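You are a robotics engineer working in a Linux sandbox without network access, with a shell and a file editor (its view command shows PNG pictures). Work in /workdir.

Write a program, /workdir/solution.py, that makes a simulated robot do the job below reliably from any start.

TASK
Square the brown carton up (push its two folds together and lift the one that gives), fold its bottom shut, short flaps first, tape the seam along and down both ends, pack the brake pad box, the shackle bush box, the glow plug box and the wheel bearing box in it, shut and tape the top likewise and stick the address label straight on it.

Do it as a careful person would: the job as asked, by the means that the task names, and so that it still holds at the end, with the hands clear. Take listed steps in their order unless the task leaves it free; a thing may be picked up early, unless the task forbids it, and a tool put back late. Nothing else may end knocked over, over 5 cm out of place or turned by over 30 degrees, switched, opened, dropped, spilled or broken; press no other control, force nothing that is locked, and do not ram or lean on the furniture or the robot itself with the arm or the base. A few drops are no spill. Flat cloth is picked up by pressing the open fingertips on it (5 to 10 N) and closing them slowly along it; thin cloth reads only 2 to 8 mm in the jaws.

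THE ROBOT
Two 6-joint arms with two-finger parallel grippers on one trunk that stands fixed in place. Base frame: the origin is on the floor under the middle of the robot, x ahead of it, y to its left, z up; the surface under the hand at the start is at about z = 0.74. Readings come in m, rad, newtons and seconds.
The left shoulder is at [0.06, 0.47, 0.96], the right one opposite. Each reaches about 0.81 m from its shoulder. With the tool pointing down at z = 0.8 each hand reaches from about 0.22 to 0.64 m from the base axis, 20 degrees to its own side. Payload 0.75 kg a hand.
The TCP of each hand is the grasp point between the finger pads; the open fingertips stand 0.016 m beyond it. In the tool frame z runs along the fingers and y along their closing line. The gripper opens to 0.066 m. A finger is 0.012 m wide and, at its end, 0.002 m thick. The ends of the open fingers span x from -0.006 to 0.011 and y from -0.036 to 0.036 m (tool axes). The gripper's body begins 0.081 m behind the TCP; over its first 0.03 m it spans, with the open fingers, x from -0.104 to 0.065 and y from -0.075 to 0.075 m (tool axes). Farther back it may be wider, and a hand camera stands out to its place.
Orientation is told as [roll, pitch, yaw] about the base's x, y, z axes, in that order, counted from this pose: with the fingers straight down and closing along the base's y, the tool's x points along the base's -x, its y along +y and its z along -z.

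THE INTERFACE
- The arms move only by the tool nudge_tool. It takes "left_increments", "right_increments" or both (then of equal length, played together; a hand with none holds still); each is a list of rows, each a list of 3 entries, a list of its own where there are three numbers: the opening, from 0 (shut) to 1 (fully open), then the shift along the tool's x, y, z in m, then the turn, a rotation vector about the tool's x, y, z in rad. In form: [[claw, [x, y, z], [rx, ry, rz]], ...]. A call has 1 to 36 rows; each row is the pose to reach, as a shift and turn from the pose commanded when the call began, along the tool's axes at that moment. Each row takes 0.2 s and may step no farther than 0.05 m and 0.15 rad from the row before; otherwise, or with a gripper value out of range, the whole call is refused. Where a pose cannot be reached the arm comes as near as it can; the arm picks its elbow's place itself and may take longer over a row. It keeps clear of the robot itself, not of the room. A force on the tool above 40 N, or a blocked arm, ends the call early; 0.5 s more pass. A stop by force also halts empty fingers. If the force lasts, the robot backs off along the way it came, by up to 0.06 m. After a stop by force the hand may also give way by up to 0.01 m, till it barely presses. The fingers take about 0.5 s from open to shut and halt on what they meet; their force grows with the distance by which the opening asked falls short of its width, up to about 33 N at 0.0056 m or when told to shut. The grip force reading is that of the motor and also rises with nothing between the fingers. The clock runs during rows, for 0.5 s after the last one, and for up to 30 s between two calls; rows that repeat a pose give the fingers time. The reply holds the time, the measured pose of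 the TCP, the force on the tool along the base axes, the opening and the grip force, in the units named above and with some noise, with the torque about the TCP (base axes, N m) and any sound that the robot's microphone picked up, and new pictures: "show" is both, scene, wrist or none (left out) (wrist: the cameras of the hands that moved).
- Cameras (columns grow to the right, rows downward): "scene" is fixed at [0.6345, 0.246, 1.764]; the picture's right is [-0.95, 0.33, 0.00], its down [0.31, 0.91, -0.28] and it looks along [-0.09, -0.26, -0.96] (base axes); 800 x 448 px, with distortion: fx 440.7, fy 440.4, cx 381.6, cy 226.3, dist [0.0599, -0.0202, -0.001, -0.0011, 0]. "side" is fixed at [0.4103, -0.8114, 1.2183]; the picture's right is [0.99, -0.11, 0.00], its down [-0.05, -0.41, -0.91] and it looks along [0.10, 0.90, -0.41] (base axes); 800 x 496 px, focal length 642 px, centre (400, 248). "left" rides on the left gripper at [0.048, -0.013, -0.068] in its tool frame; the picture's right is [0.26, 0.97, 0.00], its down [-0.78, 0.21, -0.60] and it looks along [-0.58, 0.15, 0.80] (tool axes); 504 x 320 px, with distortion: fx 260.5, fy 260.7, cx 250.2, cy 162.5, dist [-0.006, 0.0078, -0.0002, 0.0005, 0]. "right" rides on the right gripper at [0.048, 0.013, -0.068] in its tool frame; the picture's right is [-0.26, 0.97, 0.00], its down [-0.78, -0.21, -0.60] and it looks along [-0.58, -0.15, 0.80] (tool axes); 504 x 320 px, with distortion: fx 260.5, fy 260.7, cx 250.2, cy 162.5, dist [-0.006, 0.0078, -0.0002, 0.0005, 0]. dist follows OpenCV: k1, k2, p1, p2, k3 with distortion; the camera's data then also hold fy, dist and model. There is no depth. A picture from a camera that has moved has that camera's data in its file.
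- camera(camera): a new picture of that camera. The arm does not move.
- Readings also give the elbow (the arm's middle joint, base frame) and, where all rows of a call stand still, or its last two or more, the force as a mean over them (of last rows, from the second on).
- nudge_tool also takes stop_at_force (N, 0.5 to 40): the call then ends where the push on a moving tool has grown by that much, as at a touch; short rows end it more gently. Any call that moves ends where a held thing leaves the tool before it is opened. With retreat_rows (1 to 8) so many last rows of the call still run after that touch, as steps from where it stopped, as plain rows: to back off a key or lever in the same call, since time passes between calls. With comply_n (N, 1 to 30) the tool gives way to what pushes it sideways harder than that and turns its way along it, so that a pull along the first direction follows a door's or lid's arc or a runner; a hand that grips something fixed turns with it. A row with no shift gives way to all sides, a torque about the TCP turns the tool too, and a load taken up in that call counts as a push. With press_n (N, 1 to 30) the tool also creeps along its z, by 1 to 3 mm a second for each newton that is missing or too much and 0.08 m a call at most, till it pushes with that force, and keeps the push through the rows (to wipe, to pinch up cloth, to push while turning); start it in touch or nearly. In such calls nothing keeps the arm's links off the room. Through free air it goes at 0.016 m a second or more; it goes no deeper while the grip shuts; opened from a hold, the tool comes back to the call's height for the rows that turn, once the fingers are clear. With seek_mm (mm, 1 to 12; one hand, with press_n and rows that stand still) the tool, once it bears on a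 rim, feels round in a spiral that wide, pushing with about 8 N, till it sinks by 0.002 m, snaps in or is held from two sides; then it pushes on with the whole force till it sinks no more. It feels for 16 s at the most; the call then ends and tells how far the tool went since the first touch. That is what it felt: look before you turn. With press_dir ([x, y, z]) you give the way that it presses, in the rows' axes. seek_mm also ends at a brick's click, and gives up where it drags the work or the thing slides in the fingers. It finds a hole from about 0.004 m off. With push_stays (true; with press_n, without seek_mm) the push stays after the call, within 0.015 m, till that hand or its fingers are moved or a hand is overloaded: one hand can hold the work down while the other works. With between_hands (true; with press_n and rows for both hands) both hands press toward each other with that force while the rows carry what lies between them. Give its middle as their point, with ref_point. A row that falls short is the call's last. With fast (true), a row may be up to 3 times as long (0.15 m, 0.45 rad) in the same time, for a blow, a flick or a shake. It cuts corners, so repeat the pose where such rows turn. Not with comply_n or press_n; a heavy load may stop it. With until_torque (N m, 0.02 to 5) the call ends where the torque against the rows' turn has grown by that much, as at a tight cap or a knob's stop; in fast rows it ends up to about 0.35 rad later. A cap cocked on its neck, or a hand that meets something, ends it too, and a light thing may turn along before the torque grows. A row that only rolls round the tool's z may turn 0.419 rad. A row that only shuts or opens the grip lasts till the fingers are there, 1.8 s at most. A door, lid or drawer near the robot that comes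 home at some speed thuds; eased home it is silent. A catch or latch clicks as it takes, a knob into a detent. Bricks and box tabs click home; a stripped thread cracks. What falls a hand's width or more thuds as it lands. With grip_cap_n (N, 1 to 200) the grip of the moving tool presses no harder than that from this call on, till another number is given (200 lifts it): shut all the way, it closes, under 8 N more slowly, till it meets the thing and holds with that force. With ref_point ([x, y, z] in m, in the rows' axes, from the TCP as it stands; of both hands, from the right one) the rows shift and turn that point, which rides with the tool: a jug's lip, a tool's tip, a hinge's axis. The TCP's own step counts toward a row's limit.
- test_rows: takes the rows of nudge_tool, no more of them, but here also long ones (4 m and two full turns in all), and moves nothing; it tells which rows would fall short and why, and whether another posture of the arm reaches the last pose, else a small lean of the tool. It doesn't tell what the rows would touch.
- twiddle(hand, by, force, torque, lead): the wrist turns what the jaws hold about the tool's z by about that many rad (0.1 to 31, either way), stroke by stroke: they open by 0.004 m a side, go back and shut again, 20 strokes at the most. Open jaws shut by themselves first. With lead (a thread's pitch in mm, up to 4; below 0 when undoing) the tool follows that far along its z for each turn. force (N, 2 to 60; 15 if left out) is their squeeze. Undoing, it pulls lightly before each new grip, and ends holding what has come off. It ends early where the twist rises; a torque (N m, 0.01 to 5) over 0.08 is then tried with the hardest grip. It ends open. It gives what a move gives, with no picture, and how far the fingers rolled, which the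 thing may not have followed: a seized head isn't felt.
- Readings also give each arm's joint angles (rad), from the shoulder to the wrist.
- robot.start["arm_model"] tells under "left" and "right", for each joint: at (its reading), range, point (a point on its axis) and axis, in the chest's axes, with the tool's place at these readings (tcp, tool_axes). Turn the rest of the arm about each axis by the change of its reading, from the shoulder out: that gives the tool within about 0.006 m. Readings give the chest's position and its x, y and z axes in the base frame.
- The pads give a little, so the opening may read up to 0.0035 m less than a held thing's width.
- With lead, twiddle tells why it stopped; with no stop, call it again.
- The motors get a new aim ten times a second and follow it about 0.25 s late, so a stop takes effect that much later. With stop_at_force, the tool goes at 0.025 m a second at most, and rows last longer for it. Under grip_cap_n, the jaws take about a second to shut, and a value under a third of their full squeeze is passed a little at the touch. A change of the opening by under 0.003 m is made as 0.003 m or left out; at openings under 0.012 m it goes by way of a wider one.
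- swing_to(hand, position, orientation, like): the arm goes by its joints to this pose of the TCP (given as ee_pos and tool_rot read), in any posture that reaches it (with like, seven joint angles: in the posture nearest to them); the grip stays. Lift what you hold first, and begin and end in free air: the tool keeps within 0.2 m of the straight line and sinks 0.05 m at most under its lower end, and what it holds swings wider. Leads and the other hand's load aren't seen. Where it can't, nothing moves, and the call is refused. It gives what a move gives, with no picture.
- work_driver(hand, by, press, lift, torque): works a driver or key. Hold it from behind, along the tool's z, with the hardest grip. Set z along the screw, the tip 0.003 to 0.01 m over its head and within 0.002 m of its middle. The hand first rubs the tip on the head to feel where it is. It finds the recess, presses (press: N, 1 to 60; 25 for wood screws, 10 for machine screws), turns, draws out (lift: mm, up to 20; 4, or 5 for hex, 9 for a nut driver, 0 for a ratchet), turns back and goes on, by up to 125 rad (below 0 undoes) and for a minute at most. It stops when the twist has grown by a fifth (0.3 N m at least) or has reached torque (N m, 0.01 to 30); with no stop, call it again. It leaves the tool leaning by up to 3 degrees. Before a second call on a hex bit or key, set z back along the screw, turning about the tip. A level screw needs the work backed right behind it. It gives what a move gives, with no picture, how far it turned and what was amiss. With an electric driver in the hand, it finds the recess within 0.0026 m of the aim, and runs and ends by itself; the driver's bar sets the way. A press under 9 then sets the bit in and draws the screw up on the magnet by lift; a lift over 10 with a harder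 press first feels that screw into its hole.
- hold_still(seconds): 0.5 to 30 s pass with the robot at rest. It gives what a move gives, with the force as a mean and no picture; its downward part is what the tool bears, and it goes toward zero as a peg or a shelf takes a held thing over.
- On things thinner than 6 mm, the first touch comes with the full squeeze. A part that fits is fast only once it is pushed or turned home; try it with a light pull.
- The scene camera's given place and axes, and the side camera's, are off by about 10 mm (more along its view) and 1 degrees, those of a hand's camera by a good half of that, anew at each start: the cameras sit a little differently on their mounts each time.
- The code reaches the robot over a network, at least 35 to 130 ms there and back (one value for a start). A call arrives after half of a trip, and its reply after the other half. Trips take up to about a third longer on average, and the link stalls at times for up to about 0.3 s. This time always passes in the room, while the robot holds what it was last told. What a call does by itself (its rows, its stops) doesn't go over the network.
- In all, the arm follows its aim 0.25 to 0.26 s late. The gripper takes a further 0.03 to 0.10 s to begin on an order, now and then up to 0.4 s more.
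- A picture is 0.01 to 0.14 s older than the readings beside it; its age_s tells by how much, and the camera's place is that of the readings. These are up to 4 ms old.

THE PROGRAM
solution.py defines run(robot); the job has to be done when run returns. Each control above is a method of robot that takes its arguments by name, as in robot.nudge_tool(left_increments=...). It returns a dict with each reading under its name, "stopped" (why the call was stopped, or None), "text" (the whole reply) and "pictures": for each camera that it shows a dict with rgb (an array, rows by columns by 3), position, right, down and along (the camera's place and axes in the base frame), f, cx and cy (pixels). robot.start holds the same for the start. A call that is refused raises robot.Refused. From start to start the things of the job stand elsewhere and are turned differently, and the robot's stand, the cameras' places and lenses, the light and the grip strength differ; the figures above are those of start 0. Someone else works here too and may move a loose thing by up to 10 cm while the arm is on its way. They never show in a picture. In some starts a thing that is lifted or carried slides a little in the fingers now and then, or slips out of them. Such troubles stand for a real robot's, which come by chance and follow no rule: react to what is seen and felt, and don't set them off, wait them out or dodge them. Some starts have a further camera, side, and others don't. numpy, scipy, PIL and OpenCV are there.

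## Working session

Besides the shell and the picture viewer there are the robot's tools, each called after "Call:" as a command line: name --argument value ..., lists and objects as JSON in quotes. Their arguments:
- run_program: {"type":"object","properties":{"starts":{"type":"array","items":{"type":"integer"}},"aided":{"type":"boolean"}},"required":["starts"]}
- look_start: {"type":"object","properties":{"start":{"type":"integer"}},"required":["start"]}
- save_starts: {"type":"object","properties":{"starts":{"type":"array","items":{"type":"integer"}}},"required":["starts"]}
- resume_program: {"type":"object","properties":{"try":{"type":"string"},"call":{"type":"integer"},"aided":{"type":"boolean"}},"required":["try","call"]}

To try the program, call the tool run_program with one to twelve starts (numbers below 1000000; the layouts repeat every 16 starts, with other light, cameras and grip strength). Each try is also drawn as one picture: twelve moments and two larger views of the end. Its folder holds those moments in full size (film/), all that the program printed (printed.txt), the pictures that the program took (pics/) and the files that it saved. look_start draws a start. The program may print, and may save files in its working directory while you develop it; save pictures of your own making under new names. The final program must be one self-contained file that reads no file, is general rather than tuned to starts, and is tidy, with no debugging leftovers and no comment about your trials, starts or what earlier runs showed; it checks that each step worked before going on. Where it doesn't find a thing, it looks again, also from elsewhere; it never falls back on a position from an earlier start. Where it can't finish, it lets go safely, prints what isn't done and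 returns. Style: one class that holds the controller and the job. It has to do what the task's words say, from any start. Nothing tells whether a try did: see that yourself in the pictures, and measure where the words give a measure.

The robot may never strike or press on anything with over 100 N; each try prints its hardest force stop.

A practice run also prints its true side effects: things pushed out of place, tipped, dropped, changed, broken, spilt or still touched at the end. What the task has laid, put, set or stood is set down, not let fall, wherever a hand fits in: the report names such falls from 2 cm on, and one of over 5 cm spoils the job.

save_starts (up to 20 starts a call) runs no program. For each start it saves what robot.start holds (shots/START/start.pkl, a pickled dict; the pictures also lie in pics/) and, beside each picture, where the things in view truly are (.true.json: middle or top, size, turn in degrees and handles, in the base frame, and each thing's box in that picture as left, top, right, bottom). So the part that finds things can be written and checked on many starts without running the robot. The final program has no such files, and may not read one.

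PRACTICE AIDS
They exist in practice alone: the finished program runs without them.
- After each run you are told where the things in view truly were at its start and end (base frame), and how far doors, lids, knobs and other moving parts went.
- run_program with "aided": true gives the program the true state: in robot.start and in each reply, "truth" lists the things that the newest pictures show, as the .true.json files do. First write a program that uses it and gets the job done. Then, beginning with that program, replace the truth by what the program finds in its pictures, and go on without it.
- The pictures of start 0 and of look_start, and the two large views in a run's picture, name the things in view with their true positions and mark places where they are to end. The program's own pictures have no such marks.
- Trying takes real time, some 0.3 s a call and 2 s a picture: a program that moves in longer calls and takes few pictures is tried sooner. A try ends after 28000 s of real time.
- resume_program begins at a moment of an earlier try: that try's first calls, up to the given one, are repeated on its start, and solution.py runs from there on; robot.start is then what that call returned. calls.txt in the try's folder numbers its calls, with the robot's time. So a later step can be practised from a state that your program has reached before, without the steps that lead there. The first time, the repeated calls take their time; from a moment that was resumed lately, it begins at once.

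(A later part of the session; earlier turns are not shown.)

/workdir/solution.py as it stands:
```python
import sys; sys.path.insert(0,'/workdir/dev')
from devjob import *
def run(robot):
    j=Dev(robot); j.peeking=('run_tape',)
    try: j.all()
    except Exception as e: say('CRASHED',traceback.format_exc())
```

```bash
cd /workdir; cat src/60_square.py src/62_flaps.py src/64_tape.py
```

```text
    # ---- Squaring up

    def pushing_place(self, flat):
        """Where the flat carton has room and its folds can be pushed together hard; and how hard that is."""
        def lever(centre, yaw):
            return max(abs((centre - SHOULDER[h]) @ rot_z(yaw) @ X) for h in HANDS)

        def cost(centre, yaw):
            hands = [goal(centre + 0.192 * out, tool(slant(out, lean), -out), by=NAIL)
                     for out, lean in ((rot_z(yaw) @ Y, 15), (rot_z(yaw) @ -Y, -4))]
            room = clearance(np.vstack([footprint(centre, yaw, 0.25, 0.372)] + [w.p + hand_points(0) @ w.R.T for w in hands]), blocks)
            moved = np.linalg.norm(centre - flat.centre) + 0.2 * abs(yaw - flat.yaw)
            return max(lever(centre, yaw), 0.36) + 4 * max(0.005 - room, 0) + 0.2 * moved

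        blocks = self.surroundings()
        centre, yaw = min(((at_height([x, flat.centre[1] + y], TABLE), rad(yaw)) for x, y, yaw in product(
            np.arange(self.edge + 0.083, 0.46, 0.015), np.arange(-0.04, 0.041, 0.01), range(-12, 21, 4))), key=lambda pose: cost(*pose))
        return SimpleNamespace(centre=centre, yaw=yaw, push=min(22, SHOULDER_TORQUE / lever(centre, yaw)))

    def open_flat(self, flat, place):
        """Pushes the two folds together, lifts the right one and bends the carton past square."""
        def nail(hand, point, yaw, lean, force=ZERO):
            camera = -SIDE[hand] * rot_z(np.clip(yaw, rad(-15), rad(8 if hand == "left" else 45))) @ Y
            R = tool(slant(SIDE[hand] * rot_z(yaw) @ Y, lean), camera)
            return within_reach(hand, goal(point, R, 0, force, NAIL), NAIL, 0.05)

        def left_lean(lying):
            return 6 if lying is flat else (10, 14, 7, 12)[self.attempt]  # which brings the nail to the seam between the two layers

        def at_fold(hand, lying, offset, gap, height=0.0, push=0, press=0):
            v, u, _ = rot_z(lying.yaw).T
            point = lying.centre + offset * v + (0.186 + gap) * SIDE[hand] * u + height * Z
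            return nail(hand, point, lying.yaw, left_lean(lying) if hand == "left" else -4, -push * SIDE[hand] * u - press * Z)

        def awkward(hand, offset):
            w, blocks = at_fold(hand, flat, offset, 0.011), self.surroundings()
            points = w.p + hand_points(0) @ w.R.T
            crowded = max(0.004 - clearance(points, blocks), 0) + max(0.02 - clearance(points, blocks[-1:]), 0)
            return abs(offset) + 10 * crowded + 0.3 * abs(w.R[:, 2] @ rot_z(flat.yaw) @ X) + (self.plan(hand, [w])[1] < 0.01)

        def folds(lying, *stage):
            return {h: [at_fold(h, lying, offsets[h], *stage)] for h in HANDS}

        def seat(lying, gap):
            """Sets both nails on the table beside the folds; the right one then pushes the carton up to the left one."""
            u = rot_z(lying.yaw) @ Y
            self.move(folds(lying, gap, 0, 0, 3), step=0.012, hold=1)
            self.move({"left": [nail("left", self.where("left", NAIL), lying.yaw, left_lean(lying), -6 * u - 4 * Z)],
                       "right": [nail("right", self.where("right", NAIL) + 2 * gap * u + 0.001 * Z, lying.yaw, -4, 6 * u)]},
                      step=0.01, hold=2)

        def gap():
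            return np.linalg.norm(self.where("left", NAIL) - self.where("right", NAIL))

        offsets = {h: min((0, -0.015, 0.015, -0.03, 0.03), key=lambda offset: awkward(h, offset)) for h in HANDS}
        self.begin({h: [at_fold(h, flat, offsets[h], 0.011, height) for height in (0.12, 0.02)] for h in HANDS}, flat)
        self.move(folds(flat, 0.011, 0.02))
        seat(flat, 0.011)
        lying = self.pushing_place(flat)
        self.move(folds(flat, 0, 0.008, 7), step=0.006)
        self.move(folds(lying, 0, 0.008, 7), step=0.01)
        self.move(folds(lying, 0, 0.005, 3))
        self.move(folds(lying, 0.006, 0.005))
        seat(lying, 0.006)
        self.peek()
        (v, u, _), left, right = rot_z(lying.yaw).T, self.where("left", NAIL), self.where("right", NAIL)
        pivot = right + 0.15 * u
        span, aside = (left - pivot) @ u, (left - pivot) @ v
        target = at_height(place - 0.11 * Y + offsets["right"] * X, pivot[2])

        def both(shear, push, left_lean, right_lean, rock=0, moved=0, clear=0):
            yaw, foot = lying.yaw * (1 - moved), pivot + moved * (target - pivot)
            across, along, _ = rot_z(yaw).T
            a = at_height(foot, left[2]) + span * slant(along, 90 - rock) + aside * across
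            b = foot + 0.15 * slant(-along, 90 - shear + rock) - 0.005 * Z - clear * along
            press = np.interp(shear, [50, 70], [4, 0]) * (push > 0)
            return (nail("left", a, yaw, left_lean, push * unit(b - a) - press * Z),
                    nail("right", b, yaw, right_lean, push * unit(a - b)))

        def do(*stages, step=0.012):
            self.move(dict(zip(HANDS, zip(*[both(*stage) for stage in stages]))), step=step, hold=1)
            self.peek()

        do((3, 10, 10, -4), (14, 10, 10, -4))
        flat_gap = gap()
        # Rocking the fingers under load breaks the creases loose.
        do((14, 16, 10, -11), (14, 16, 10, -4), (14, lying.push, 10, -11), (14, lying.push, 10, -4),
           (14, 15, 16, -11), (14, 15, 10, -4), (14, 12, 12, -4))
        do((22, 8, 15, -3), (30, 6, 15, -3), (40, 4, 15, -3))
        if gap() > flat_gap - 0.005:
            do((20, 5, 15, -4), (2, 5, 15, -4), (2, 0, 15, -4, 0, 0, 0.01))
            raise RuntimeError("the fold did not give")
        do((50, 3, 17, -3), (58, 2, 20, -3))
        do((70, 2, 22, -2, 6, 0.1), (85, 2, 26, 0, 18, 0.3), (100, 2, 32, 2, 30, 0.6),
           (115, 2, 38, 5, 40, 0.85), (138, 2, 44, 12, 50, 1))
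        self.call("hold_still", seconds=8)
        do((120, 1, 38, 6, 38, 1), (110, 1, 30, 2, 22, 1), (105, 1, 26, 0, 8, 1), (102, 0, 24, 0, 0, 1))
        do((102, 0, 24, 0, 0, 1, 0.055), step=0.008)
        self.move({"left": [shifted(self.aim["left"], 0.015 * Y), shifted(self.aim["left"], 0.04 * Y + 0.20 * Z)],
                   "right": [self.aim["right"], shifted(self.aim["right"], 0.10 * Z - 0.02 * Y)]})

    def stand_up(self, tube, place):
        """Takes the lying carton by its upper bottom flap and stands it on its top flaps."""
        def held(tip, grip=0, lift=0.012, depth=0.008):
            share = min(tip / 85, 1)
            A = rot_z(tube.yaw * (1 - share)) @ rot_y(rad(tip))
            middle = at_height(tube.centre + share * (place - tube.centre),
                               TABLE + lift + (HEIGHT / 2 + FLAP) * np.sin(rad(tip)) + SHORT / 2 * np.cos(rad(tip)))
            R = tool(slant(-X, 82), -Y)
            point = middle + A @ (np.array([-0.10, 0, 0.0755]) - depth * R[:, 2]) + 0.012 * share * X
            return within_reach("right", goal(point, A @ R, grip))

        front = held(0, 1, 0, 0.063)
        reach = [shifted(front, 0.06 * Z), shifted(front, -0.012 * Z), held(0, 1, 0)]
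        carry = [held(tip) for tip in (15, 30, 45, 60, 75)] + [held(90, lift=0.008), held(90, lift=-0.002)]
        self.begin({"right": reach + carry}, tube)
        self.go("right", *reach, step=0.02)
        self.grip("right", 0)
        self.peek()
        self.go("right", *carry, step=0.02, turn=0.08, hold=1)
        self.let_go("right", 0.5, 0.05 * Z)

    def let_go(self, hand, opening, away):
        self.grip(hand, opening, hold=2)
        self.go(hand, within_reach(hand, shifted(self.aim[hand], away)))

    def peek(self):
        pass

    # ---- Flaps

    def fold_pair(self, carton, half, height, spread, end, push):
        """Folds the flaps on the left and on the right inward together, each with a shut hand."""
        axes = rot_z(wrap(carton.yaw, np.pi / 2))

        def both(angle, gap=0.0, force=push, radius=0.055):
            poses = []
            for h in HANDS:
                out = SIDE[h] * axes[:, 1]
                R, normal = tool(slant(out, 47), -out), slant(out, 90 - angle)
                point = at_height(carton.centre, height) + half * out + radius * slant(-out, angle)
                poses.append(goal(point + normal * (0.002 + gap + TIP[0] * abs(normal @ R[:, 0])), R, 0,
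                                  -force * normal, TIP))
            return poses

        before = [both(0, spread + 0.04, 0, 0.11), both(0, spread + 0.02, 0, 0.055 - spread / 3)]
        fold = [both(angle, 0, push * angle / end) for angle in np.linspace(0, end, 6)]
        self.begin(dict(zip(HANDS, zip(*before, *fold))), carton)
        self.move(dict(zip(HANDS, zip(*before))))
        self.move(dict(zip(HANDS, zip(*fold))), step=0.012, hold=1)
        self.peek()
        self.move(dict(zip(HANDS, zip(both(75, 0, 2), both(55, 0, 1), both(45, 0.04, 0)))), step=0.02)

    def crease(self, hand, hinge, out, camera, lean):
        """Squeezes a half folded flap against the inside of its wall, so that it stays down."""
        def astride(inward, height, grip, lean=0):
            R = tool(slant(out, lean) + 0.3 * camera, camera)
            return within_reach(hand, goal(hinge - inward * out + height * Z - 0.018 * camera, R, grip, by=TIP))

        down = [astride(0.008, 0.10, 1, lean), astride(0.012, 0.02, 1, lean / 2), astride(0.012, -0.032, 1)]
        self.begin({hand: down})
        self.go(hand, *down, step=0.015)
        for grip in (0.6, 0.3, 0.2):
            with suppress(RuntimeError):  # the yielding flap is taken for a thing that slips out
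                self.go(hand, astride(0.033 * grip - 0.003, -0.032, grip), step=0.005, hold=1)
        self.peek()
        self.go(hand, astride(0.025, -0.032, 0.9), astride(0.02, 0.02, 0.9, lean / 2), astride(0.01, 0.10, 0.9, lean))

    def turn_standing(self, carton, yaw, place):
        """Takes the upturned carton by a long flap, and turns and moves it."""
        first, last = (wrap(angle + np.pi / 4) - np.pi / 4 for angle in (carton.yaw, yaw))

        def held(share, lift=0.008, grip=0):
            along = rot_z(first + share * (last - first)) @ X
            middle = carton.centre + share * (place - carton.centre)
            return goal(at_height(middle, 0.974 + lift) + SHORT / 2 * np.cross(along, Z), tool(Z, -along), grip)

        reach = [within_reach("right", held(0, 0.06, 0.7)), held(0, 0, 0.7)]
        carry = [held(share) for share in np.linspace(0, 1, 5)] + [held(1, -0.002)]
        self.begin({"right": reach + carry}, carton)
        self.go("right", *reach)
        self.grip("right", 0)
        self.go("right", *carry, step=0.02, turn=0.08, hold=1)
        self.let_go("right", 0.5, 0.05 * Z)


    def fold_short_top(self, carton, out):
        """Pushes a short top flap over with one finger of the open right hand, then creases it."""
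        hinge, camera = at_height(carton.centre, RIM - 0.0055) + LONG / 2 * out, np.cross(Z, out) * np.sign(-out[0])

        def astride(inward, height, grip):
            return goal(hinge - inward * out + height * Z, tool(Z, camera), grip, by=TIP)

        reach = [within_reach("right", astride(-0.055, 0.11, 0.5)), within_reach("right", astride(-0.04, 0.05, 0.5))]
        fold = [within_reach("right", astride(-0.02, 0.045, 0.7)), astride(0.005, 0.03, 1), astride(0.012, 0.01, 1), astride(0.012, -0.032, 1)]
        self.begin({"right": reach + fold}, carton)
        self.go("right", *reach)
        self.go("right", *fold, step=0.012)
        self.peek()
        for grip in (0.6, 0.3, 0.2):
            with suppress(RuntimeError):  # the yielding flap is taken for a thing that slips out
                self.go("right", astride(0.033 * grip - 0.003, -0.032, grip), step=0.005, hold=1)
        self.peek()
        self.go("right", astride(0.025, -0.032, 0.9), astride(0.02, 0.02, 0.9), within_reach("right", astride(0.01, 0.10, 0.9)))

    # ---- Taping

    def hold_flaps(self, carton):
        """Presses both long flaps shut with the open left hand, from the near end."""
        def pressing(turn, height, force):
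            point = at_height(carton.centre, carton.rim + 0.002 + height) - 0.01 * rot_z(carton.yaw) @ X
            return goal(point, tool(slant(rot_z(rad(turn)) @ -X, 46), Z), 1, -force * Z, TIP)

        way = self.easiest("left", [[within_reach("left", pressing(turn, 0.09, 0)), pressing(turn, 0.03, 4),
                                     pressing(turn, 0.002, 18)] for turn in (-22, -26, -30, -34)])
        self.begin({"left": way})
        self.go("left", *way, step=0.012, hold=1)

    def hold_side(self, carton):
        """Moves the left hand out of the tape's way, onto the left flap."""
        e, n, _ = rot_z(carton.yaw).T
        R = tool(slant(n, 52), Z)

        def pressing(out, height, force):
            return goal(at_height(carton.centre, carton.rim + 0.002 + height) + out * n, R, 0, -force * Z, TIP)

        self.go("left", shifted(self.aim["left"], 0.035 * Z - 0.02 * e))
        self.go("left", shifted(self.aim["left"], 0.1 * n, 0))
        way = [pressing(0.08, 0.035, 0), pressing(0.058, 0.008, 0), pressing(0.058, 0.003, 18)]
        self.begin({"left": way})
        self.go("left", *way, step=0.012)

    def gun_arc(self, gun):
        """From the grasp of the lying gun to where it hangs clear, its nose staying on the table meanwhile."""
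        for turn in rad([0, 2, -2, 4, -4, 6, -6, 8, -8, 10, -10]):  # the last joint cannot point the camera outward
            nose = at_height(gun.centre, TABLE) + rot_z(gun.yaw) @ (0.041 * X + 0.207 * rot_z(turn) @ X)
            ways = [(rot_z(gun.yaw + turn * (1 + share)) @ X, 82 - 55 * share) for share in np.linspace(0, 1, 7)]
            arc = [goal(nose + 0.209 * slant(-along, angle), tool(Z, along), 0) for along, angle in ways]
            arc += [shifted(arc[-1], 0.04 * Z), shifted(arc[-1], 0.17 * Z - 0.1 * ways[-1][0])]
            q, least = self.plan("right", arc)
            if least > 0.05 and q[4] > 0:
                return arc
        raise RuntimeError("the tape gun lies out of reach")

    def take_gun(self, gun):
        """Lifts the gun in a light grip, so that it tips until its handle rests on the palm."""
        arc = self.gun_arc(gun)
        way = [shifted(arc[0], 0.08 * Z, 0.75), shifted(arc[0], ZERO, 0.75)]
        self.begin({"right": way + arc}, gun)
        self.go("right", *way, step=0.015, hold=1)
        self.grip("right", 0, hold=5, grip_cap_n=13)
        if not self.holds("right", 0.024):
            raise RuntimeError("the tape gun is not in the jaws")
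        self.load["right"] = SimpleNamespace(weight=3, point=ZERO, middle=ZERO)
        self.go("right", *arc[1:-1], step=0.018, hold=1)
        self.grip("right", 0, hold=2, grip_cap_n=200)
        self.go("right", arc[-1])

    def put_gun_back(self, gun):
        arc = self.gun_arc(gun)[::-1]
        self.begin({"right": arc})
        self.go("right", arc[1])
        self.go("right", arc[2], step=0.012, grip_cap_n=13)
        self.load["right"] = None
        self.go("right", *arc[3:], step=0.015, hold=1)
        self.grip("right", 0.75, grip_cap_n=200)
        self.go("right", shifted(self.aim["right"], 0.12 * Z))

    def seat_gun(self, row):
        middle, axes = (part[0] for part in gun_in_hand(row[None]))
        self.gun = SimpleNamespace(axes=axes, roller=middle + axes @ ROLLER)
        self.load["right"] = SimpleNamespace(weight=4, point=self.gun.roller, middle=middle + axes @ [0.093, 0.018, 0])

    def gun_goal(self, carton, along, height, lean, pull=0, press=0, aside=0):
        """The waypoint that holds the gun's roller over the seam, the gun leaning back toward the robot."""
        e, n, _ = rot_z(carton.yaw).T
        down, ahead = -slant(-e, lean), slant(e, 90 - lean)
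        R = np.column_stack([down, ahead, np.cross(down, ahead)]) @ self.gun.axes.T
        roller = at_height(carton.centre, carton.rim + 0.014 + height) + along * e + aside * n
        return goal(roller, R, 0, -pull * e - press * Z, self.gun.roller)

    def measure_gun(self, carton):
        """Holds the gun up as for taping, and sees with the left hand's camera how it sits in the jaws."""
        self.seat_gun(SEAT)
        beside, over = self.gun_goal(carton, 0.085, 0.08, 15, aside=-0.24), self.gun_goal(carton, 0.04, 0.08, 15)
        self.begin({"right": [beside, over, self.gun_goal(carton, -LONG / 2, -0.058, 50)]})
        self.go("right", over, hold=1)
        views = []
        for turn, lean in ((-20, 70), (45, 55)):
            self.begin({"left": [watching(at_height(self.spot, carton.rim + 0.16), rot_z(rad(turn)) @ Y, lean, 0.33)]}, hold=1)
            views += self.look("left")
        p, R = self.pose("right")
        found = fit(views, partial(held_gun, p=p, R=R), SEAT, [0.02, 0.02, rad(9), rad(4)])
        self.park("left")
        self.go("right", beside)
        if found.quality < 0.45:
            raise RuntimeError("the tape gun does not sit in the jaws as it should")
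        self.seat_gun(found.row)

    def run_tape(self, carton):
        end, at = LONG / 2 + 0.0135, partial(self.gun_goal, carton)

        def do(*stages, step=0.008):
            self.go("right", *[at(*stage) for stage in stages], step=step, turn=0.06, hold=1)
            self.peek()

        approach = [at(end - 0.04, 0.0, 15, aside=-0.24), at(end + 0.02, -0.04, 2, aside=-0.13), at(end + 0.015, -0.054, -5)]
        self.begin({"right": approach + [at(0, 0, 16), at(-end, -0.058, 50)]})
        self.go("right", *approach, step=0.02, turn=0.08, hold=1)
        self.peek()
        do((end, -0.054, -5, 8))
        do((end, -0.035, -3, 8, -1), (end, -0.012, 0, 7, -2), (end - 0.002, 0.008, 4, 4, -2))
        do((end - 0.02, 0.014, 8, 2, 0), (end - 0.04, 0.008, 12, 2, 1), (end - 0.045, 0, 12, 2, 10))
        do((end - 0.07, 0, 14, 2, 10))
        self.hold_side(carton)
        do((0.02, 0, 16, 2, 10), (-0.04, 0, 20, 2, 10), (-end + 0.01, 0, 44, 1, 10))
        do((-end - 0.012, 0.002, 47, 1, 3), (-end - 0.032, 0, 50, 1, 0))
        do((-end - 0.022, -0.024, 55, 0, 1), (-end - 0.008, -0.034, 56, 0, 1), (-end, -0.035, 56, -7, 1))
        do((-end, -0.054, 56, -7, 2))
        do((-end, -0.054, 42, -7, 2))
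        do((-end, -0.054, 32, -7, 2))
        do((-end - 0.045, -0.054, 32), (-end - 0.05, 0.02, 22))
```

```bash
cd /workdir; cat src/66_flip.py src/70_pack.py src/80_label.py src/90_job.py
```

```text
    # ---- Turning over

    def flip_goal(self, hand, centre, height, yaw, roll, lean, gap=0.0, push=17):
        """The waypoint that sets a hand's fingertips on a long wall of the rolling carton."""
        out, up = SIDE[hand] * rot_z(yaw) @ Y, rot_z(yaw) @ rot_y(rad(roll)) @ Z
        point = at_height(centre, height) + out * (SHORT / 2 + 0.0015 + gap + TIP[0] * abs(np.sin(rad(lean))))
        return goal(point, tool(out * np.cos(rad(lean)) + up * np.sin(rad(lean)), up), float(hand == "right"), -push * out, TIP)

    def flip(self, carton, place):
        """Lifts the carton between both hands and rolls it upright: the right drives, the left is the pivot."""
        def both(centre, height, yaw, roll, lean, *press):
            return (self.flip_goal("left", centre, height, yaw, 0, 50, *press),
                    self.flip_goal("right", centre, height, yaw, roll, lean, *press))

        def do(stages, **options):
            self.move(dict(zip(HANDS, zip(*stages))), **options)

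        c, yaw = carton.centre, carton.yaw
        reach = [both(c, 0.953, yaw, 0, 40, 0.05, 0), both(c, 0.856, yaw, 0, 40, 0.02, 0), both(c, 0.856, yaw, 0, 40, 0.004, 0)]
        slide = [both(c, 0.856, yaw, 0, 40, 0, 6), both(place, 0.856, 0, 0, 40, 0, 6), both(place, 0.856, 0, 0, 40, 0.008, 0)]
        take = [both(place, 0.853, 0, 0, 12, 0.008, 0), both(place, 0.853, 0, 0, 12)]
        lift = [both(place, 0.876, 0, 0, 11), both(place, 0.93, 0, 0, 5)]
        roll = [both(place, 0.93, 0, -angle, lean) for angle, lean in ((60, 0), (120, 0), (180, -5))]
        lower = [both(place, height, 0, -180, -12) for height in (0.83, 0.818, 0.810, 0.803, 0.796)]
        self.begin(dict(zip(HANDS, zip(*reach, *slide, *take, *lift, *roll, *lower))), carton)
        do(reach)
        do(slide, step=0.008)
        do(take, step=0.005, hold=2)
        do(lift, step=0.012, turn=0.03)
        self.peek()
        do(roll, turn=0.06)
        self.peek()
        for stage in lower:
            do([stage], step=0.007, turn=0.015)
            if min(self.pose(h)[0][2] - self.aim[h].p[2] for h in HANDS) > 0.003:
                break
        self.peek()
        height = self.where("right")[2]
        do([both(place, height, 0, -180, -12, 0.004, 0), both(place, height + 0.01, 0, -180, -25, 0.02, 0),
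            both(place, 0.95, 0, -180, -30, 0.05, 0)])

    def spread(self, carton):
        """Bends the long top flaps out, so that they stay out of the way."""
        def both(angle, push=0, radius=0.057):
            poses = []
            for h in HANDS:
                out = SIDE[h] * rot_z(carton.yaw) @ Y
                normal = slant(out, 90 - angle)
                point = at_height(carton.centre, 0.845) + SHORT / 2 * out + radius * slant(-out, angle) - 0.004 * normal
                poses.append(within_reach(h, goal(point, tool(slant(out, 25), -out), 0, push * normal, TIP)))
            return poses

        inside = [both(12, 0, 0.11), both(25)]
        bend = [both(0, 2), both(-25, 4), both(-50, 5), both(-75, 5), both(-90, 5), both(-105, 5)]
        leave = [both(-80), both(-55), both(-35), both(-25, 0, 0.12)]
        self.begin(dict(zip(HANDS, zip(*inside, *bend, *leave))), carton)
        self.move(dict(zip(HANDS, zip(*inside))))
        self.move(dict(zip(HANDS, zip(*bend))), step=0.012, hold=3)
        self.peek()
        self.move(dict(zip(HANDS, zip(*leave))), step=0.02)

    def drag(self, carton, place, yaw):
        """Slides the open carton sideways, with the open right hand against the inside of a long wall."""
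        side = np.sign(place[1] - carton.centre[1])

        def inside(centre, yaw, height, gap=0.0):
            wall = side * rot_z(yaw) @ Y
            return goal(at_height(centre, height) + (0.074 - gap) * wall, tool(slant(-wall, 8), wall), 1, by=NAIL)

        down = [inside(carton.centre, carton.yaw, 0.95, 0.04), inside(carton.centre, carton.yaw, 0.81, 0.015)]
        slide = [inside(carton.centre, carton.yaw, 0.81), inside(place, yaw, 0.81)]
        up = [inside(place, yaw, 0.81, 0.02), inside(place, yaw, 0.95, 0.04)]
        self.begin({"right": down + slide + up}, carton)
        self.go("right", *down)
        self.go("right", *slide, step=0.012, hold=1)
        self.go("right", *up)

    # ---- Packing

    def grasps(self, hand, box, blocks, most_lean, most_depth):
        """Ways to take a lying box from above that keep clear of the blocks, the best first."""
        options = []
        for across in (0, 1):
            length, width, height = box.size[1 - across], box.size[across], box.size[2]
            for side, pitch, roll, offset, depth, play in product(
                    (1, -1), (0, 10, -10, 20, -20, 30, -30, 40, -40), (0, 8, -8, 16, -16, 24, -24),
                    (0, 0.012, -0.012, 0.024, -0.024), (most_depth, 0.012), (0.022, 0.011)):
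                if width < OPENING - 0.008 and abs(offset) < length / 2 - 0.015 and np.hypot(pitch, roll) <= most_lean:
                    cost = abs(pitch) / 15 + abs(roll) / 6 + abs(offset) / 0.01 - depth / 0.008 - play / 0.011
                    options.append((cost, across, side, pitch, roll, offset, min(depth, height - 0.004), play))
        for _, across, side, pitch, roll, offset, depth, play in sorted(options):
            along = side * box.axes[:, 1 - across]
            level = tool(slant(along, pitch), along)
            R, width = spin(rad(roll) * along) @ level, box.size[across] / np.cos(rad(roll)) + play
            point = box.centre + offset * along + (box.size[2] / 2 - depth) * Z
            grasp = goal(point, R, min(1, width / OPENING), by=TIP)
            if not postures(hand, grasp.p, R):
                continue
            grasp.p += max(0, TABLE + 0.002 - (grasp.p + hand_points(width) @ R.T)[:, 2].min()) * Z
            over = shifted(grasp, (0.04 + box.size[2]) * unit(Z - R[:, 2]))
            way = [within_reach(hand, shifted(over, 0.04 * Z + 0.035 * R[:, 0])), over, grasp]
            if hand_clearance(way, blocks) > 0.003 and self.plan(hand, way)[1] > 0.05:
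                held = goal(point, level, by=TIP)
                yield SimpleNamespace(hand=hand, way=way, width=box.size[across],
                                      box=block(level.T @ (box.centre - held.p), level.T @ box.axes, box.size))

    def holding(self, grasp, box, lift=0.0, grip=0):
        """The waypoint that brings the grasped box to where `box` lies."""
        return goal(box.centre + lift * Z, box.axes @ grasp.box.axes.T, grip, by=grasp.box.centre)

    def plan_packing(self, name, box, blocks):
        """The right hand's grasp that takes a box into its slot, and that slot."""
        along, height = SLOTS[name]
        axes = rot_z(self.carton.yaw)
        centre = at_height(self.carton.centre, FLOOR + height + box.size[2] / 2) + along * axes[:, 0]
        for grasp in self.grasps("right", box, blocks, 10, 0.016):
            for quarters in range(4):
                slot = block(centre, axes @ rot_z(quarters * np.pi / 2), box.size)
                way = [self.holding(grasp, slot, 0.1), self.holding(grasp, slot)]
                if abs(way[1].R[:, 1] @ axes[:, 0]) > 0.9 and way[1].R[1, 0] * grasp.way[2].R[1, 0] > 0 and self.plan("right", way)[1] > 0.05:
                    return grasp, slot
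        return None

    def plan_relay(self, name, box, blocks):
        """A grasp of either hand that takes a box to a free place from which the right hand can pack it, and that place."""
        places = [block([x, y, TABLE + box.size[2] / 2], rot_z(rad(yaw)), box.size)
                  for x, y, yaw in sorted(product(np.arange(0.29, 0.5, 0.03), np.arange(-0.07, 0.06, 0.02), (90, 60, 120, 30, 150, 0)),
                                          key=lambda p: np.hypot(p[0] - 0.35, p[1] - 0.01) + abs(p[2] - 90) / 1000)]
        outlines = [footprint(place.centre, np.arctan2(*place.axes[1::-1, 0]), *box.size[:2]) for place in places]
        free = (place for place, outline in zip(places, outlines)
                if outline[:, 0].min() > self.edge + 0.008 and clearance(outline, blocks) > 0.015)
        places = list(islice((place for place in free if self.plan_packing(name, place, blocks)), 12))
        for hand in HANDS:
            for grasp in islice(self.grasps(hand, box, blocks, 45, 0.024), 60):
                for place, half in product(places, (0, 1)):
                    place = block(place.centre, place.axes @ rot_z(half * np.pi), box.size)
                    way = [self.holding(grasp, place, lift, grasp.width / OPENING + 0.14) for lift in (0.07, 0)]
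                    if self.plan(hand, way)[1] > 0.05 and hand_clearance(way, blocks) > 0.006:
                        return grasp, place
        raise RuntimeError(f"the {name} is out of reach")

    def pick(self, name, grasp, height):
        """Looks at a box from close by, corrects the grasp by what that shows, takes the box and lifts it."""
        def raised(w):
            return within_reach(hand, shifted(w, max(0, height - w.p[2]) * Z))

        hand, box = grasp.hand, self.boxes.pop(name)
        self.begin({hand: [raised(grasp.way[0])] + grasp.way})
        self.go(hand, grasp.way[0], hold=1)
        model = partial(lying_box, size=box.size, colour=BOX_COLOURS[name])
        start = [*box.centre[:2], np.arctan2(*box.axes[1::-1, 0]), TABLE]
        seen = box_found(fit(self.look(hand), model, start, [0.016, 0.016, 0.2, 0], 300, BOX_COLOURS[name] + " white"))
        if seen.quality < 0.6:
            raise RuntimeError(f"the {name} is not where it was")
        turn = seen.axes @ box.axes.T
        over, down = (goal(seen.centre + turn @ (w.p - box.centre), turn @ w.R, w.grip) for w in grasp.way[1:])
        self.go(hand, over, down, step=0.015, hold=1)
        self.grip(hand, 0)
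        self.peek()
        if not self.holds(hand, grasp.width):
            raise RuntimeError(f"the {name} is not in the jaws")
        self.carried = grasp, seen
        self.go(hand, shifted(over, ZERO, 0), raised(shifted(over, ZERO, 0)), step=0.02)

    def set_down(self, grasp, place, height):
        hand, down = grasp.hand, self.holding(grasp, place)
        above = within_reach(hand, shifted(down, (height - down.p[2]) * Z))
        self.begin({hand: [above, down]})
        self.go(hand, shifted(down, 0.02 * Z), step=0.02)
        with suppress(RuntimeError):  # the box has come to rest early
            self.go(hand, shifted(down, -0.001 * Z), step=0.008, hold=1)
        self.peek()
        self.carried = None
        self.grip(hand, min(1, (self.opening(hand) + 0.009) / OPENING), hold=2)
        self.go(hand, shifted(self.aim[hand], 0.03 * Z), shifted(above, ZERO, self.aim[hand].grip), step=0.02)

    def move_box(self, name):
        """Takes a box one stage on: into the carton if the right hand reaches it, else to where it does."""
        box = self.boxes[name] = self.boxes.get(name) or self.find_box(name)
        blocks = self.surroundings(name) + open_carton_blocks(self.carton)
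        packing = self.plan_packing(name, box, blocks)
        grasp, place = packing or self.plan_relay(name, box, blocks)
        height = 0.96 if packing else 0.9
        self.pick(name, grasp, height)
        self.set_down(grasp, place, height)
        if not packing:
            self.boxes[name] = place
            self.park(grasp.hand)
        return bool(packing)

    # ---- Labelling

    def pinching(self, point, along, pitch, grip):
        """The waypoint that points the left hand along the label and down, one finger above the other."""
        return goal(point, tool(slant(-along, 90 - pitch), np.cross(Z, along)), grip, by=TIP)

    def take_label(self, label):
        """Lifts the overhanging end with the lower finger, shuts the upper one on it and peels the label off."""
        along = rot_z(label.yaw) @ X

        def lower_tip(inward, height, grip):
            point = label.centre + (inward - LABEL[0] / 2) * along + height * Z
            return self.pinching(point + grip * OPENING / 2 * slant(along, pitch), along, pitch, grip)

        for pitch in range(40, 66, 5):
            way = [lower_tip(-0.008, 0.09, 0.7), lower_tip(-0.008, 0, 0.7), lower_tip(-0.004, -0.016, 0.7), lower_tip(0.013, -0.016, 0.7)]
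            if hand_clearance(way + [lower_tip(0.014, 0.008, 0)], self.surroundings()[-1:]) > 0.012:
                break
        self.begin({"left": way}, label)
        self.go("left", *way, step=0.012, hold=1)
        self.peek()
        self.go("left", lower_tip(0.013, 0.001, 0.7), step=0.004, hold=1)
        self.peek()
        self.go("left", *[lower_tip(0.014, 0.008 - 0.01 * grip, grip) for grip in np.linspace(0.65, 0, 12)], hold=2)
        self.peek()
        self.go("left", lower_tip(0.02, 0.03, 0), lower_tip(0.04, 0.07, 0), lower_tip(0.05, 0.16, 0), step=0.008)
        self.peek()

    def stick_label(self, carton):
        """Lays the label on the left flap from its far end on, and dabs it down with the right hand."""
        e, n, _ = rot_z(carton.yaw).T
        middle = at_height(carton.centre, RIM + 0.001) + 0.035 * n
        far, free = middle + LABEL[0] / 2 * e, LABEL[0] - 0.015

        def held(slope, lift=0.0, grip=0, back=0.0):
            return self.pinching(far + free * slant(-e, 90 - slope) + lift * Z - back * e, e, 32, grip)

        def over(along, height, aside=0.0, force=0):
            return goal(middle + along * e + aside * n + height * Z, tool(slant(-n, 20), -e), 0, -force * Z, TIP)

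        def dabs(places):
            return [over(along, height, aside, force) for along, aside in places
                    for height, force in ((0.012, 0), (0, 6), (0.012, 0))]

        self.begin({"left": [held(45, 0.05), held(6)]})
        self.go("left", held(45, 0.015))
        self.go("left", held(45), held(25), held(6), step=0.006, hold=1)
        self.peek()
        self.begin({"right": [over(0.045, 0.08), over(0.045, 0), over(-0.05, 0)]})
        self.go("right", *dabs([(0.045, 0), (0.022, 0), (0, 0)])[:-1], step=0.01, hold=1)
        self.grip("left", 0.25, hold=2)
        self.go("left", held(6, 0.004, 0.25, 0.03), step=0.006)
        self.go("left", held(6, 0.06, 0.25, 0.04), shifted(held(6, 0.1, 0.25, 0.02), 0.2 * Y))
        self.go("right", over(0, 0.012), *dabs([(-0.022, 0), (-0.046, 0)] + [(along, -0.025) for along in (-0.045, -0.015, 0.015, 0.045)]
                                                + [(along, 0.025) for along in (0.045, 0.015, -0.015, -0.045)]), step=0.012)
        self.go("right", over(-0.045, 0.08, 0.025))

    # ---- The job

    def square_up(self):
        def room(place):
            w = goal(place + 0.115 * Y, tool(slant(Y, 24), -Y), by=NAIL)
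            return np.vstack([footprint(place, 0, 0.25, LONG), w.p + hand_points(0) @ w.R.T])

        self.open_flat(self.find_lying(), self.roomiest([np.array([0.455, y, TABLE]) for y in (-0.13, -0.145, -0.16, -0.175)], room))

    def fold_bottom_ends(self):
        self.fold_pair(self.see_carton(), LONG / 2, UPTURNED - 0.0045, 0, 100, 4)
        self.park()
        carton = self.see_carton()
        for h, lean in (("left", 20), ("right", 10)):
            out = SIDE[h] * rot_z(wrap(carton.yaw, np.pi / 2)) @ Y
            self.crease(h, at_height(carton.centre, UPTURNED - 0.0045) + LONG / 2 * out, out, SIDE[h] * np.cross(Z, out), lean)
            self.park(h)

    def fold_top_ends(self):
        carton = self.see_carton()
        for end in (1, -1):
            self.fold_short_top(carton, end * rot_z(carton.yaw) @ X)

    def fold_sides(self):
        carton = self.see_carton()
        self.fold_pair(carton, SHORT / 2, carton.rim, 0.06 if carton.long_flaps.min() < -12 else 0, 90, 6)

    def tape(self):
        carton = self.see_carton()
        self.gun_rest = self.find_gun()
        self.take_gun(self.gun_rest)
        self.measure_gun(carton)
        self.hold_flaps(carton)
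        self.run_tape(carton)
        self.put_gun_back(self.gun_rest)
        self.go("left", shifted(self.aim["left"], 0.06 * Z + 0.04 * Y))

    def turn_over(self):
        def room(place):
            low = [self.flip_goal("right", place, *pose) for pose in ((0.853, 0, 0, 12, 0.008), (0.803, 0, -180, -12))]
            low.append(self.flip_goal("left", place, 0.803, 0, 0, 50, 0.02))
            return np.vstack([footprint(place, 0, LONG + 0.04, SHORT)] + [w.p + hand_points(OPENING * w.grip) @ w.R.T for w in low])

        places = [np.array([self.spot[0], -0.12 + aside, TABLE]) for aside in sorted(np.arange(-0.04, 0.041, 0.01), key=abs)]
        self.flip(self.see_carton(), self.roomiest(places, room))

    def packing_place(self):
        places = [np.array([self.spot[0], y, TABLE]) for y in (-0.24, -0.22, -0.2, -0.18)]
        return self.roomiest(places, lambda place: footprint(place, 0, LONG, SHORT + 0.02))

    def pack(self, name):
        if not (self.move_box(name) or self.move_box(name)):
            raise RuntimeError(f"the {name} is not within the right hand's reach yet")

    def put_label(self):
        carton = self.see_carton()
        self.begin({"left": [watching(self.label.centre, Y, 0, 0.28)]}, hold=1)
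        self.label = self.find_label()
        self.take_label(self.label)
        self.stick_label(carton)

    def stands(self, rim, place, yaw, play=1):
        carton = self.find_carton(rim, place, yaw)
        return np.linalg.norm(carton.centre - place) < 0.025 * play and abs(carton.yaw - yaw) < rad(7) * play

    def steps(self):
        """What is to be done, how it is done, and how to see that it is."""
        def shut(side, fold_ends):
            return [(f"fold the {side}'s short flaps", fold_ends, lambda: self.see_carton().short_flaps.min() > 60),
                    (f"fold the {side}'s long flaps", self.fold_sides, lambda: self.see_carton().long_flaps.min() > 25),
                    (f"tape the {side}", self.tape, self.is_taped)]

        bottom = shut("bottom", self.fold_bottom_ends)
        bottom.insert(1, ("turn the carton lengthwise", lambda: self.turn_standing(self.see_carton(), SKEW, self.spot),
                          lambda: self.stands(UPTURNED, self.spot, SKEW)))
        return [("look the table over", self.survey, lambda: self.spot is not None),
                ("square the carton up", self.square_up, lambda: self.find_lying().shear > rad(75)),
                ("stand the carton on its top", lambda: self.stand_up(self.find_lying(), self.spot),
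                 lambda: self.stands(UPTURNED, self.spot, np.pi / 2, 3)),
                *bottom,
                ("turn the carton over", self.turn_over, self.is_upright),
                ("spread the top's long flaps", lambda: self.spread(self.see_carton()), lambda: self.see_carton().long_flaps.max() < -30),
                ("make room for packing", lambda: self.drag(self.see_carton(), self.packing_place(), 0),
                 lambda: self.stands(RIM, self.packing_place(), 0, 1.5)),
                *[(f"pack the {name}", partial(self.pack, name), partial(self.is_packed, name)) for name in BOXES],
                ("bring the carton back", lambda: self.drag(self.see_carton(), self.spot, SKEW), lambda: self.stands(RIM, self.spot, SKEW)),
                *shut("top", self.fold_top_ends),
                ("stick the label on", self.put_label, self.is_labelled)]

    def withdraw(self):
        """Sets down what the hands hold and takes them clear of the work."""
        troubles = RuntimeError, self.robot.Refused
        with suppress(*troubles):
            if self.load["right"]:
                self.go("right", within_reach("right", shifted(self.aim["right"], 0.05 * Z - 0.03 * X)))
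                self.put_gun_back(self.gun_rest)
            if self.carried and self.holds(self.carried[0].hand, self.carried[0].width):
                self.set_down(*self.carried, 0.96)
        self.carried = self.load["right"] = None
        for h in HANDS:
            with suppress(*troubles):
                self.grip(h, min(1, (self.opening(h) + 0.012) / OPENING), grip_cap_n=200)
                back = shifted(self.aim[h], -0.025 * self.aim[h].R[:, 2])
                self.go(h, *[within_reach(h, shifted(back, rise * max(0, 1.02 - back.p[2]) * Z)) for rise in (0, 0.3, 0.6, 1)])
        with suppress(*troubles):
            self.park()

    def accomplish(self, task, act, done):
        """Does a step, again if it does not show as done; tells whether it does in the end."""
        for self.attempt in range(4):
            try:
                act()
                self.park()
            except (RuntimeError, self.robot.Refused) as trouble:
                print(f"{task}: {trouble}")
                self.withdraw()
            with suppress(RuntimeError, self.robot.Refused):
                if done():
                    return True
        return False

    def work(self):
        steps = self.steps()
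        while steps and self.accomplish(*steps[0]):
            steps.pop(0)
        print("Not done: " + ", ".join(task for task, _, _ in steps) if steps else "The carton is packed, taped and labelled.")


def run(robot):
    CartonJob(robot).work()
```

```bash
cd /workdir; cat dev/devjob.py dev/sum.py dev/lg.sh dev/sub.py; ls runs | tail -5; ls runs/$(ls runs | tail -1)
```

```text
import sys,os,pickle,glob,traceback; sys.path.insert(0,'/workdir/dev')
from job import *
import job
NS=SimpleNamespace
np.set_printoptions(linewidth=200,suppress=True,precision=3)
def say(*a):
    with open('log.txt','a') as f: print(*a,file=f)
def carton_truth(T):
    """centre, axes (long, across, up the tube), shear and flap angles from the parts in view"""
    T={n.replace('brown carton ','').replace('brown carton','front wall'):t for n,t in T.items() if n.startswith('brown carton') and 'centre' in t}
    th=[t['now'] if n!='back wall' else 180-t['now'] for n,t in T.items() if n in('left wall','right wall','back wall')]; th=th[0] if th else 88.
    e=np.array([np.cos(rad(th)),np.sin(rad(th)),0]); n=np.array([-e[1],e[0],0])
    W={'front':(-0.0765*e,-Y),'back':(0.0765*e,Y),'left':(-0.1115*X,n),'right':(0.1115*X,-n)}; A=[];B=[];fl={}
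    for k,t in T.items():
        w=k.split(); c,o=W[w[0]]
        if w[1]!='wall':
            s=1 if w[1]=='top' else -1; a=rad(t['now']); c=c+s*Z*((0.0505 if w[0] in('front','back') else 0.047)+0.0375*np.cos(a))-o*0.0375*np.sin(a); fl[w[0],w[1]]=t['now']
        A.append(c); B.append(t['centre'])
    if len(A)<3: return None
    A=np.array(A); B=np.array(B); U,S,V=np.linalg.svd((B-B.mean(0)).T@(A-A.mean(0))); R=U@np.diag([1,1,-np.linalg.det(U@V)])@V
    c=B.mean(0)-R@A.mean(0)
    return NS(centre=c,R=R,shear=th,flaps={k:(R@W[k[0]][1],a) for k,a in fl.items()},res=np.abs(A@R.T+c-B).max(),n=len(A))
class Dev(CartonJob):
    peekcams=(); showlabel=False; quiet=False; aided=True
    def __init__(s,robot):
        s.calls=0; s.truth={}; s.known={t['name']:t for t in robot.start.get('truth',[])}
        if 'pictures' not in robot.start or len(robot.start['pictures'])<3: robot.start=dict(robot.start,pictures={c:None for c in CAMERAS})
        super().__init__(robot)
        job.fit=s.fit; job.tape_contrast=s.tape_contrast; job.print=lambda *a:say('PRINT',*a)
    def call(s,name,**k):
        try: r=super().call(name,**k)
        except s.robot.Refused as e: s.calls+=1; say('!!',s.calls,'refused',name,str(e)[:150]); raise
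        s.calls+=1
        if name=='camera' and 'truth' in r: s.truth.update({t['name']:t for t in r['truth']}); s.known.update(s.truth)
        if name!='camera': s.truth={}
        n=[l for l in r['text'].split('\n') if not l.startswith(('left_','right_','chest','clock','left joints','right joints','stops so'))]
        s.notes=n if name!='camera' else []
        if r.get('stopped') or 'out of reach' in r['text']: say('!!',s.calls,s.caller(),r.get('stopped'),*n)
        return r
    def caller(s,skip=("play","move","go","grip","travel","begin","do","call","caller","fit","seek","<lambda>","<genexpr>","search","swing")):
        return [f.name for f in traceback.extract_stack() if f.name not in skip][-1]
    def play(s,commands,hold,**k):
        super().play(commands,hold,**k)
        if s.quiet: return
        o=f'{s.calls} t{s.reply["clock"]:.0f} {s.caller()}'
        for h in commands:
            p,R=s.pose(h); o+=f' {h[0]}:{np.round(p,3).tolist()} e{np.round((p-s.aim[h].p)*1000).astype(int).tolist()} F{np.round(s.reply[h+"_ft_force"]).astype(int).tolist()} o{s.opening(h):.3f}'
        say(o.replace(', ',','),*[x[:90] for x in s.notes])
    def tape_contrast(s,views,*a):
        c=TC(views,*a); say('   ~tape',np.round(c.mean(0).filled(np.nan),1).tolist(),'views',np.round(c.mean(1).filled(np.nan),1).tolist()); return c
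    def fit(s,views,model,start,spread,crowd=1200,outline=None):
        f=FIT(views,model,start,spread,crowd,outline); m=getattr(model,'func',model).__name__; kw=getattr(model,'keywords',{}); r=f.row; err=''
        def E(T,per=np.pi): return 'err %.0f %.0f %.1f'%(*(1e3*(r[:2]-T[:2])),np.degrees(wrap(r[2]-T[2],per)))
        try:
            K=s.known
            if m=='colour_patch': return f
            if m in('lying_carton','standing_carton'):
                c=carton_truth(s.truth) or carton_truth(K); e=c.R[:,0]; a=np.arctan2(e[1],e[0])
                if m=='lying_carton':
                    a=wrap(a-np.pi/2); err=E(np.r_[(c.centre+0.075*np.cos(rad(c.shear))*rot_z(a)@Y)[:2],a])+' shear %.0f/%.0f'%(np.degrees(r[3]),c.shear)
                else:
                    a=r[2]+wrap(a-r[2]); F=[]
                    for d in (-Y,X,Y,-X):
                        g=[x for (w,k),(n,x) in c.flaps.items() if n@rot_z(a)@d>0.8 and (k=='top')==(c.R[2,2]>0)]; F.append('%.0f'%g[0] if g else '?')
                    err=E(np.r_[c.centre[:2],a])+' shear %.0f/%.0f flaps '%(np.degrees(r[3]),c.shear)+' '.join('%.0f/%s'%x for x in zip(np.degrees(r[4:]),F))
            if m=='lying_box':
                n=[n for n in BOXES if BOX_COLOURS[n]==kw['colour']][0]; t=K[n]; m=n[:5]; err=E(np.r_[t['centre'][:2],rad(t['yaw'])],np.pi/(1+('wheel' in n)))+f" z{t['centre'][2]} t{t['tilt']} c{f.shares[kw['colour']]:.2f}"
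            if m=='lying_gun': t=K['red tape gun']; err=E(np.r_[t['handles'][0][:2],rad(t['yaw'])])
            if 'label' in m: t=K['address label']; err=E(np.r_[t['centre'][:2],rad(t['yaw']+90)])+f" z{t['centre'][2]} t{t['tilt']} w{f.shares['white']:.2f}"
            if m=='held_gun':
                a,b=gun_in_hand(r[None]); err=f"roller {kw['p']+kw['R']@(a[0]+b[0]@ROLLER)} d {np.degrees(r[2]):.1f}"; s.gun_true()
        except Exception as e: err='?'
        say('   ~',s.caller(),m,len(views),r[:2].round(3),'%.0f'%np.degrees(r[2]) if len(r)>2 else '','q%.2f'%f.quality,err)
        if len(views)<12 and s.calls!=getattr(s,'recorded',0): s.recorded=s.calls; s.record(m,views,row=r,start=start,spread=spread,model=model)
        return f
    def pic(s,*cams):
        V=s.look(*(cams or('side' if 'side' in s.cameras else 'scene',)))
        for v in V: cv2.imwrite(f'p{s.calls:03d}_{v.name}.jpg',v.rgb[:,:,::-1])
        s.angles(); return V
    def angles(s):
        c=carton_truth(s.truth)
        if c: say('     carton',c.centre,'long',c.R[:,0].round(2),'up',c.R[:,2].round(2),'shear',c.shear,' '.join(f'{k[0][0]}{k[1][0]}={a:.0f}' for k,(o,a) in sorted(c.flaps.items(),key=lambda x:x[0][::-1])),'res %.3f'%c.res)
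        return c
    def record(s,kind,views,**k):
        V=[NS(**{**vars(v),'rgb':cv2.imencode('.jpg',v.rgb,[cv2.IMWRITE_JPEG_QUALITY,97,cv2.IMWRITE_JPEG_SAMPLING_FACTOR,cv2.IMWRITE_JPEG_SAMPLING_FACTOR_444])[1]}) for v in views]
        pickle.dump(dict(kind=kind,views=V,truth=dict(s.truth),known=dict(s.known),errors=s.errors,**k),open(f'rec{s.calls:03d}_{kind}.pkl','wb'))
    def calibrate(s):
        s.quiet=True; V=super().calibrate(); s.quiet=False; s.record('survey',V); say('calibrated',*[np.degrees(s.errors[h][:6]).round(1) for h in HANDS]); return V
    def save(s):
        pickle.dump({k:v for k,v in s.__dict__.items() if k not in('robot','reply','views')},open(f'state{s.calls}.pkl','wb')); say('SAVED',s.calls)
    def restore(s,run,n):
        s.__dict__.update(pickle.load(open(f'/workdir/runs/{run}/state{n}.pkl','rb'))); s.reply=s.robot.start
    def peek(s):
        if s.caller(('caller','peek','do')) not in s.peeking: return
        s.pic(*s.peekcams); s.show_boxes()
        if s.load['right']: s.gun_true()
        t=s.truth.get('address label')
        if t and 'label' in s.caller(('caller','peek')): say('      label',t['centre'],t['yaw'],t['tilt'],t['foot_top_z'])
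    peeking=()
    def gun_true(s):
        t=s.truth.get('red tape gun')
        if not t: return
        c=np.array(t['centre']); hp=np.array(t['handles'][0]); d=unit(c-hp); p,R=s.pose('right'); best=None
        for a in np.arange(-60,60,0.25):
            gy=-unit(R[:,1]-d*(R[:,1]@d)); gz=spin(d*rad(a))@np.cross(d,gy); e=abs(np.degrees(np.arccos(gz[2]))-t['tilt'])+0.15*abs(a)
            if best is None or e<best[0]: best=(e,gz)
        gz=best[1]; gx=spin(-gz*np.arctan2(0.018,0.093))@d; gy=np.cross(gz,gx); ro=hp+0.235*gx-0.033*gy; g=R.T@gx
        k=carton_truth(s.truth); rel=''
        if k: e=k.R[:,0]*np.sign(k.R[0,0]); rel='along %.0f left %.0f up %.0f'%(1e3*(ro-k.centre)@e,1e3*(ro-k.centre)@np.cross(Z,e),1e3*((ro-k.centre)[2]-0.0645))
        say('     roller',ro,rel,'lean %.0f'%np.degrees(np.arctan2(np.hypot(*gx[:2])*np.sign(gx[0]),-gx[2])),'d %.1f'%np.degrees(np.arctan2(g[2],g[0])),'gx.y %.3f'%g[1],'hp',R.T@(hp-p)); return R.T@(hp-p),R.T@np.column_stack([gx,gy,gz])
    def show_boxes(s):
        if any(n in BOXES for n in s.truth): say('     ',*[f"{n[:5]} {t['centre']} {t['yaw']:.0f} t{t['tilt']}" for n,t in s.truth.items() if n in BOXES])
    def withdraw(s):
        say('WITHDRAW',s.calls); s.pic('scene','side'); super().withdraw()
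    def all(s,first=0,last=99):
        for i,step in list(enumerate(s.steps()))[first:last]:
            say('==',i,step[0]); ok=s.accomplish(*step)
            if s.attempt: say('TRIES',s.attempt+1)
            if not ok: say('FAILED',step[0]); s.pic('scene','side'); return
            s.save()
        say('FINISHED',s.calls); s.pic('scene','side')
FIT=job.fit; TC=job.tape_contrast
import sys,glob,re
D=sorted(glob.glob('/workdir/runs/*')); last=D[-1].split('/')[-1][:3] if len(sys.argv)<2 else sys.argv[1]
for d in D:
    if not d.split('/')[-1].startswith(last): continue
    L=open(d+'/log.txt').read().split('\n'); step=''; out=[]
    for i,l in enumerate(L):
        if l.startswith('=='): step=l[3:5].strip()
        elif l.startswith(('FAILED','PRINT','TRIES','FINISHED','CRASHED')): out.append(f'[{step}] '+re.sub(r'^PRINT [^:]*: ','',l)[:110])
        elif l.startswith('!!') and not('held thing left' in l and ('crease' in l or 'fold_short' in l)): out.append(f'[{step}] '+l[:90])
    print(d.split('/')[-1],' | '.join(out))
#!/bin/bash
# lg.sh try from to : compact log between call numbers
awk -v a=$2 -v b=$3 '/^[0-9]+ t/{n=$1} /^!! /{n=$2} n>=a && n<=b' /workdir/runs/$1/log.txt | grep -v "${V:-brake \[\|glow  \[\|shack \[\|wheel \[\|FAILED\|SAVED}" | sed 's/ o0.000//g; s/ t[0-9]* / /; s/ res [0-9.]*//; s/; the commanded pose.*//; s/\([^0-9]\)0\./\1./g' | tr -s ' ' | cut -c1-${W:-170}
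def sub(f,a,b):
    f=f if '/' in f or f=='solution.py' else __import__('glob').glob(f'/workdir/src/{f}*')[0]
    s=open(f).read(); assert s.count(a)==1,(a,s.count(a)); open(f,'w').write(s.replace(a,b))
def between(f,a,b,new):
    f=f if '/' in f else __import__('glob').glob(f'/workdir/src/{f}*')[0]
    s=open(f).read(); i=s.index(a); j=s.index(b,i+1) if b else len(s); open(f,'w').write(s[:i]+new+s[j:])
125_start60
126_start64
126_start65
126_start66
126_start71
calls.txt
film
film.png
log.txt
p084_scene.jpg
p084_side.jpg
p119_scene.jpg
p119_side.jpg
p154_scene.jpg
p154_side.jpg
p189_scene.jpg
p189_side.jpg
p215_scene.jpg
p215_side.jpg
pics
printed.txt
rec038_survey.pkl
rec043_lying_gun.pkl
rec048_lying_carton.pkl
rec053_lying_carton.pkl
rec077_lying_carton.pkl
rec080_lying_carton.pkl
rec093_standing_carton.pkl
rec098_standing_carton.pkl
rec103_standing_carton.pkl
rec112_lying_carton.pkl
rec115_lying_carton.pkl
rec128_standing_carton.pkl
rec133_standing_carton.pkl
rec138_standing_carton.pkl
rec147_lying_carton.pkl
rec150_lying_carton.pkl
rec163_standing_carton.pkl
rec168_standing_carton.pkl
rec173_standing_carton.pkl
rec182_lying_carton.pkl
rec185_lying_carton.pkl
rec198_standing_carton.pkl
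rec203_standing_carton.pkl
rec208_standing_carton.pkl
solution.py
state44.pkl
state77.pkl
```

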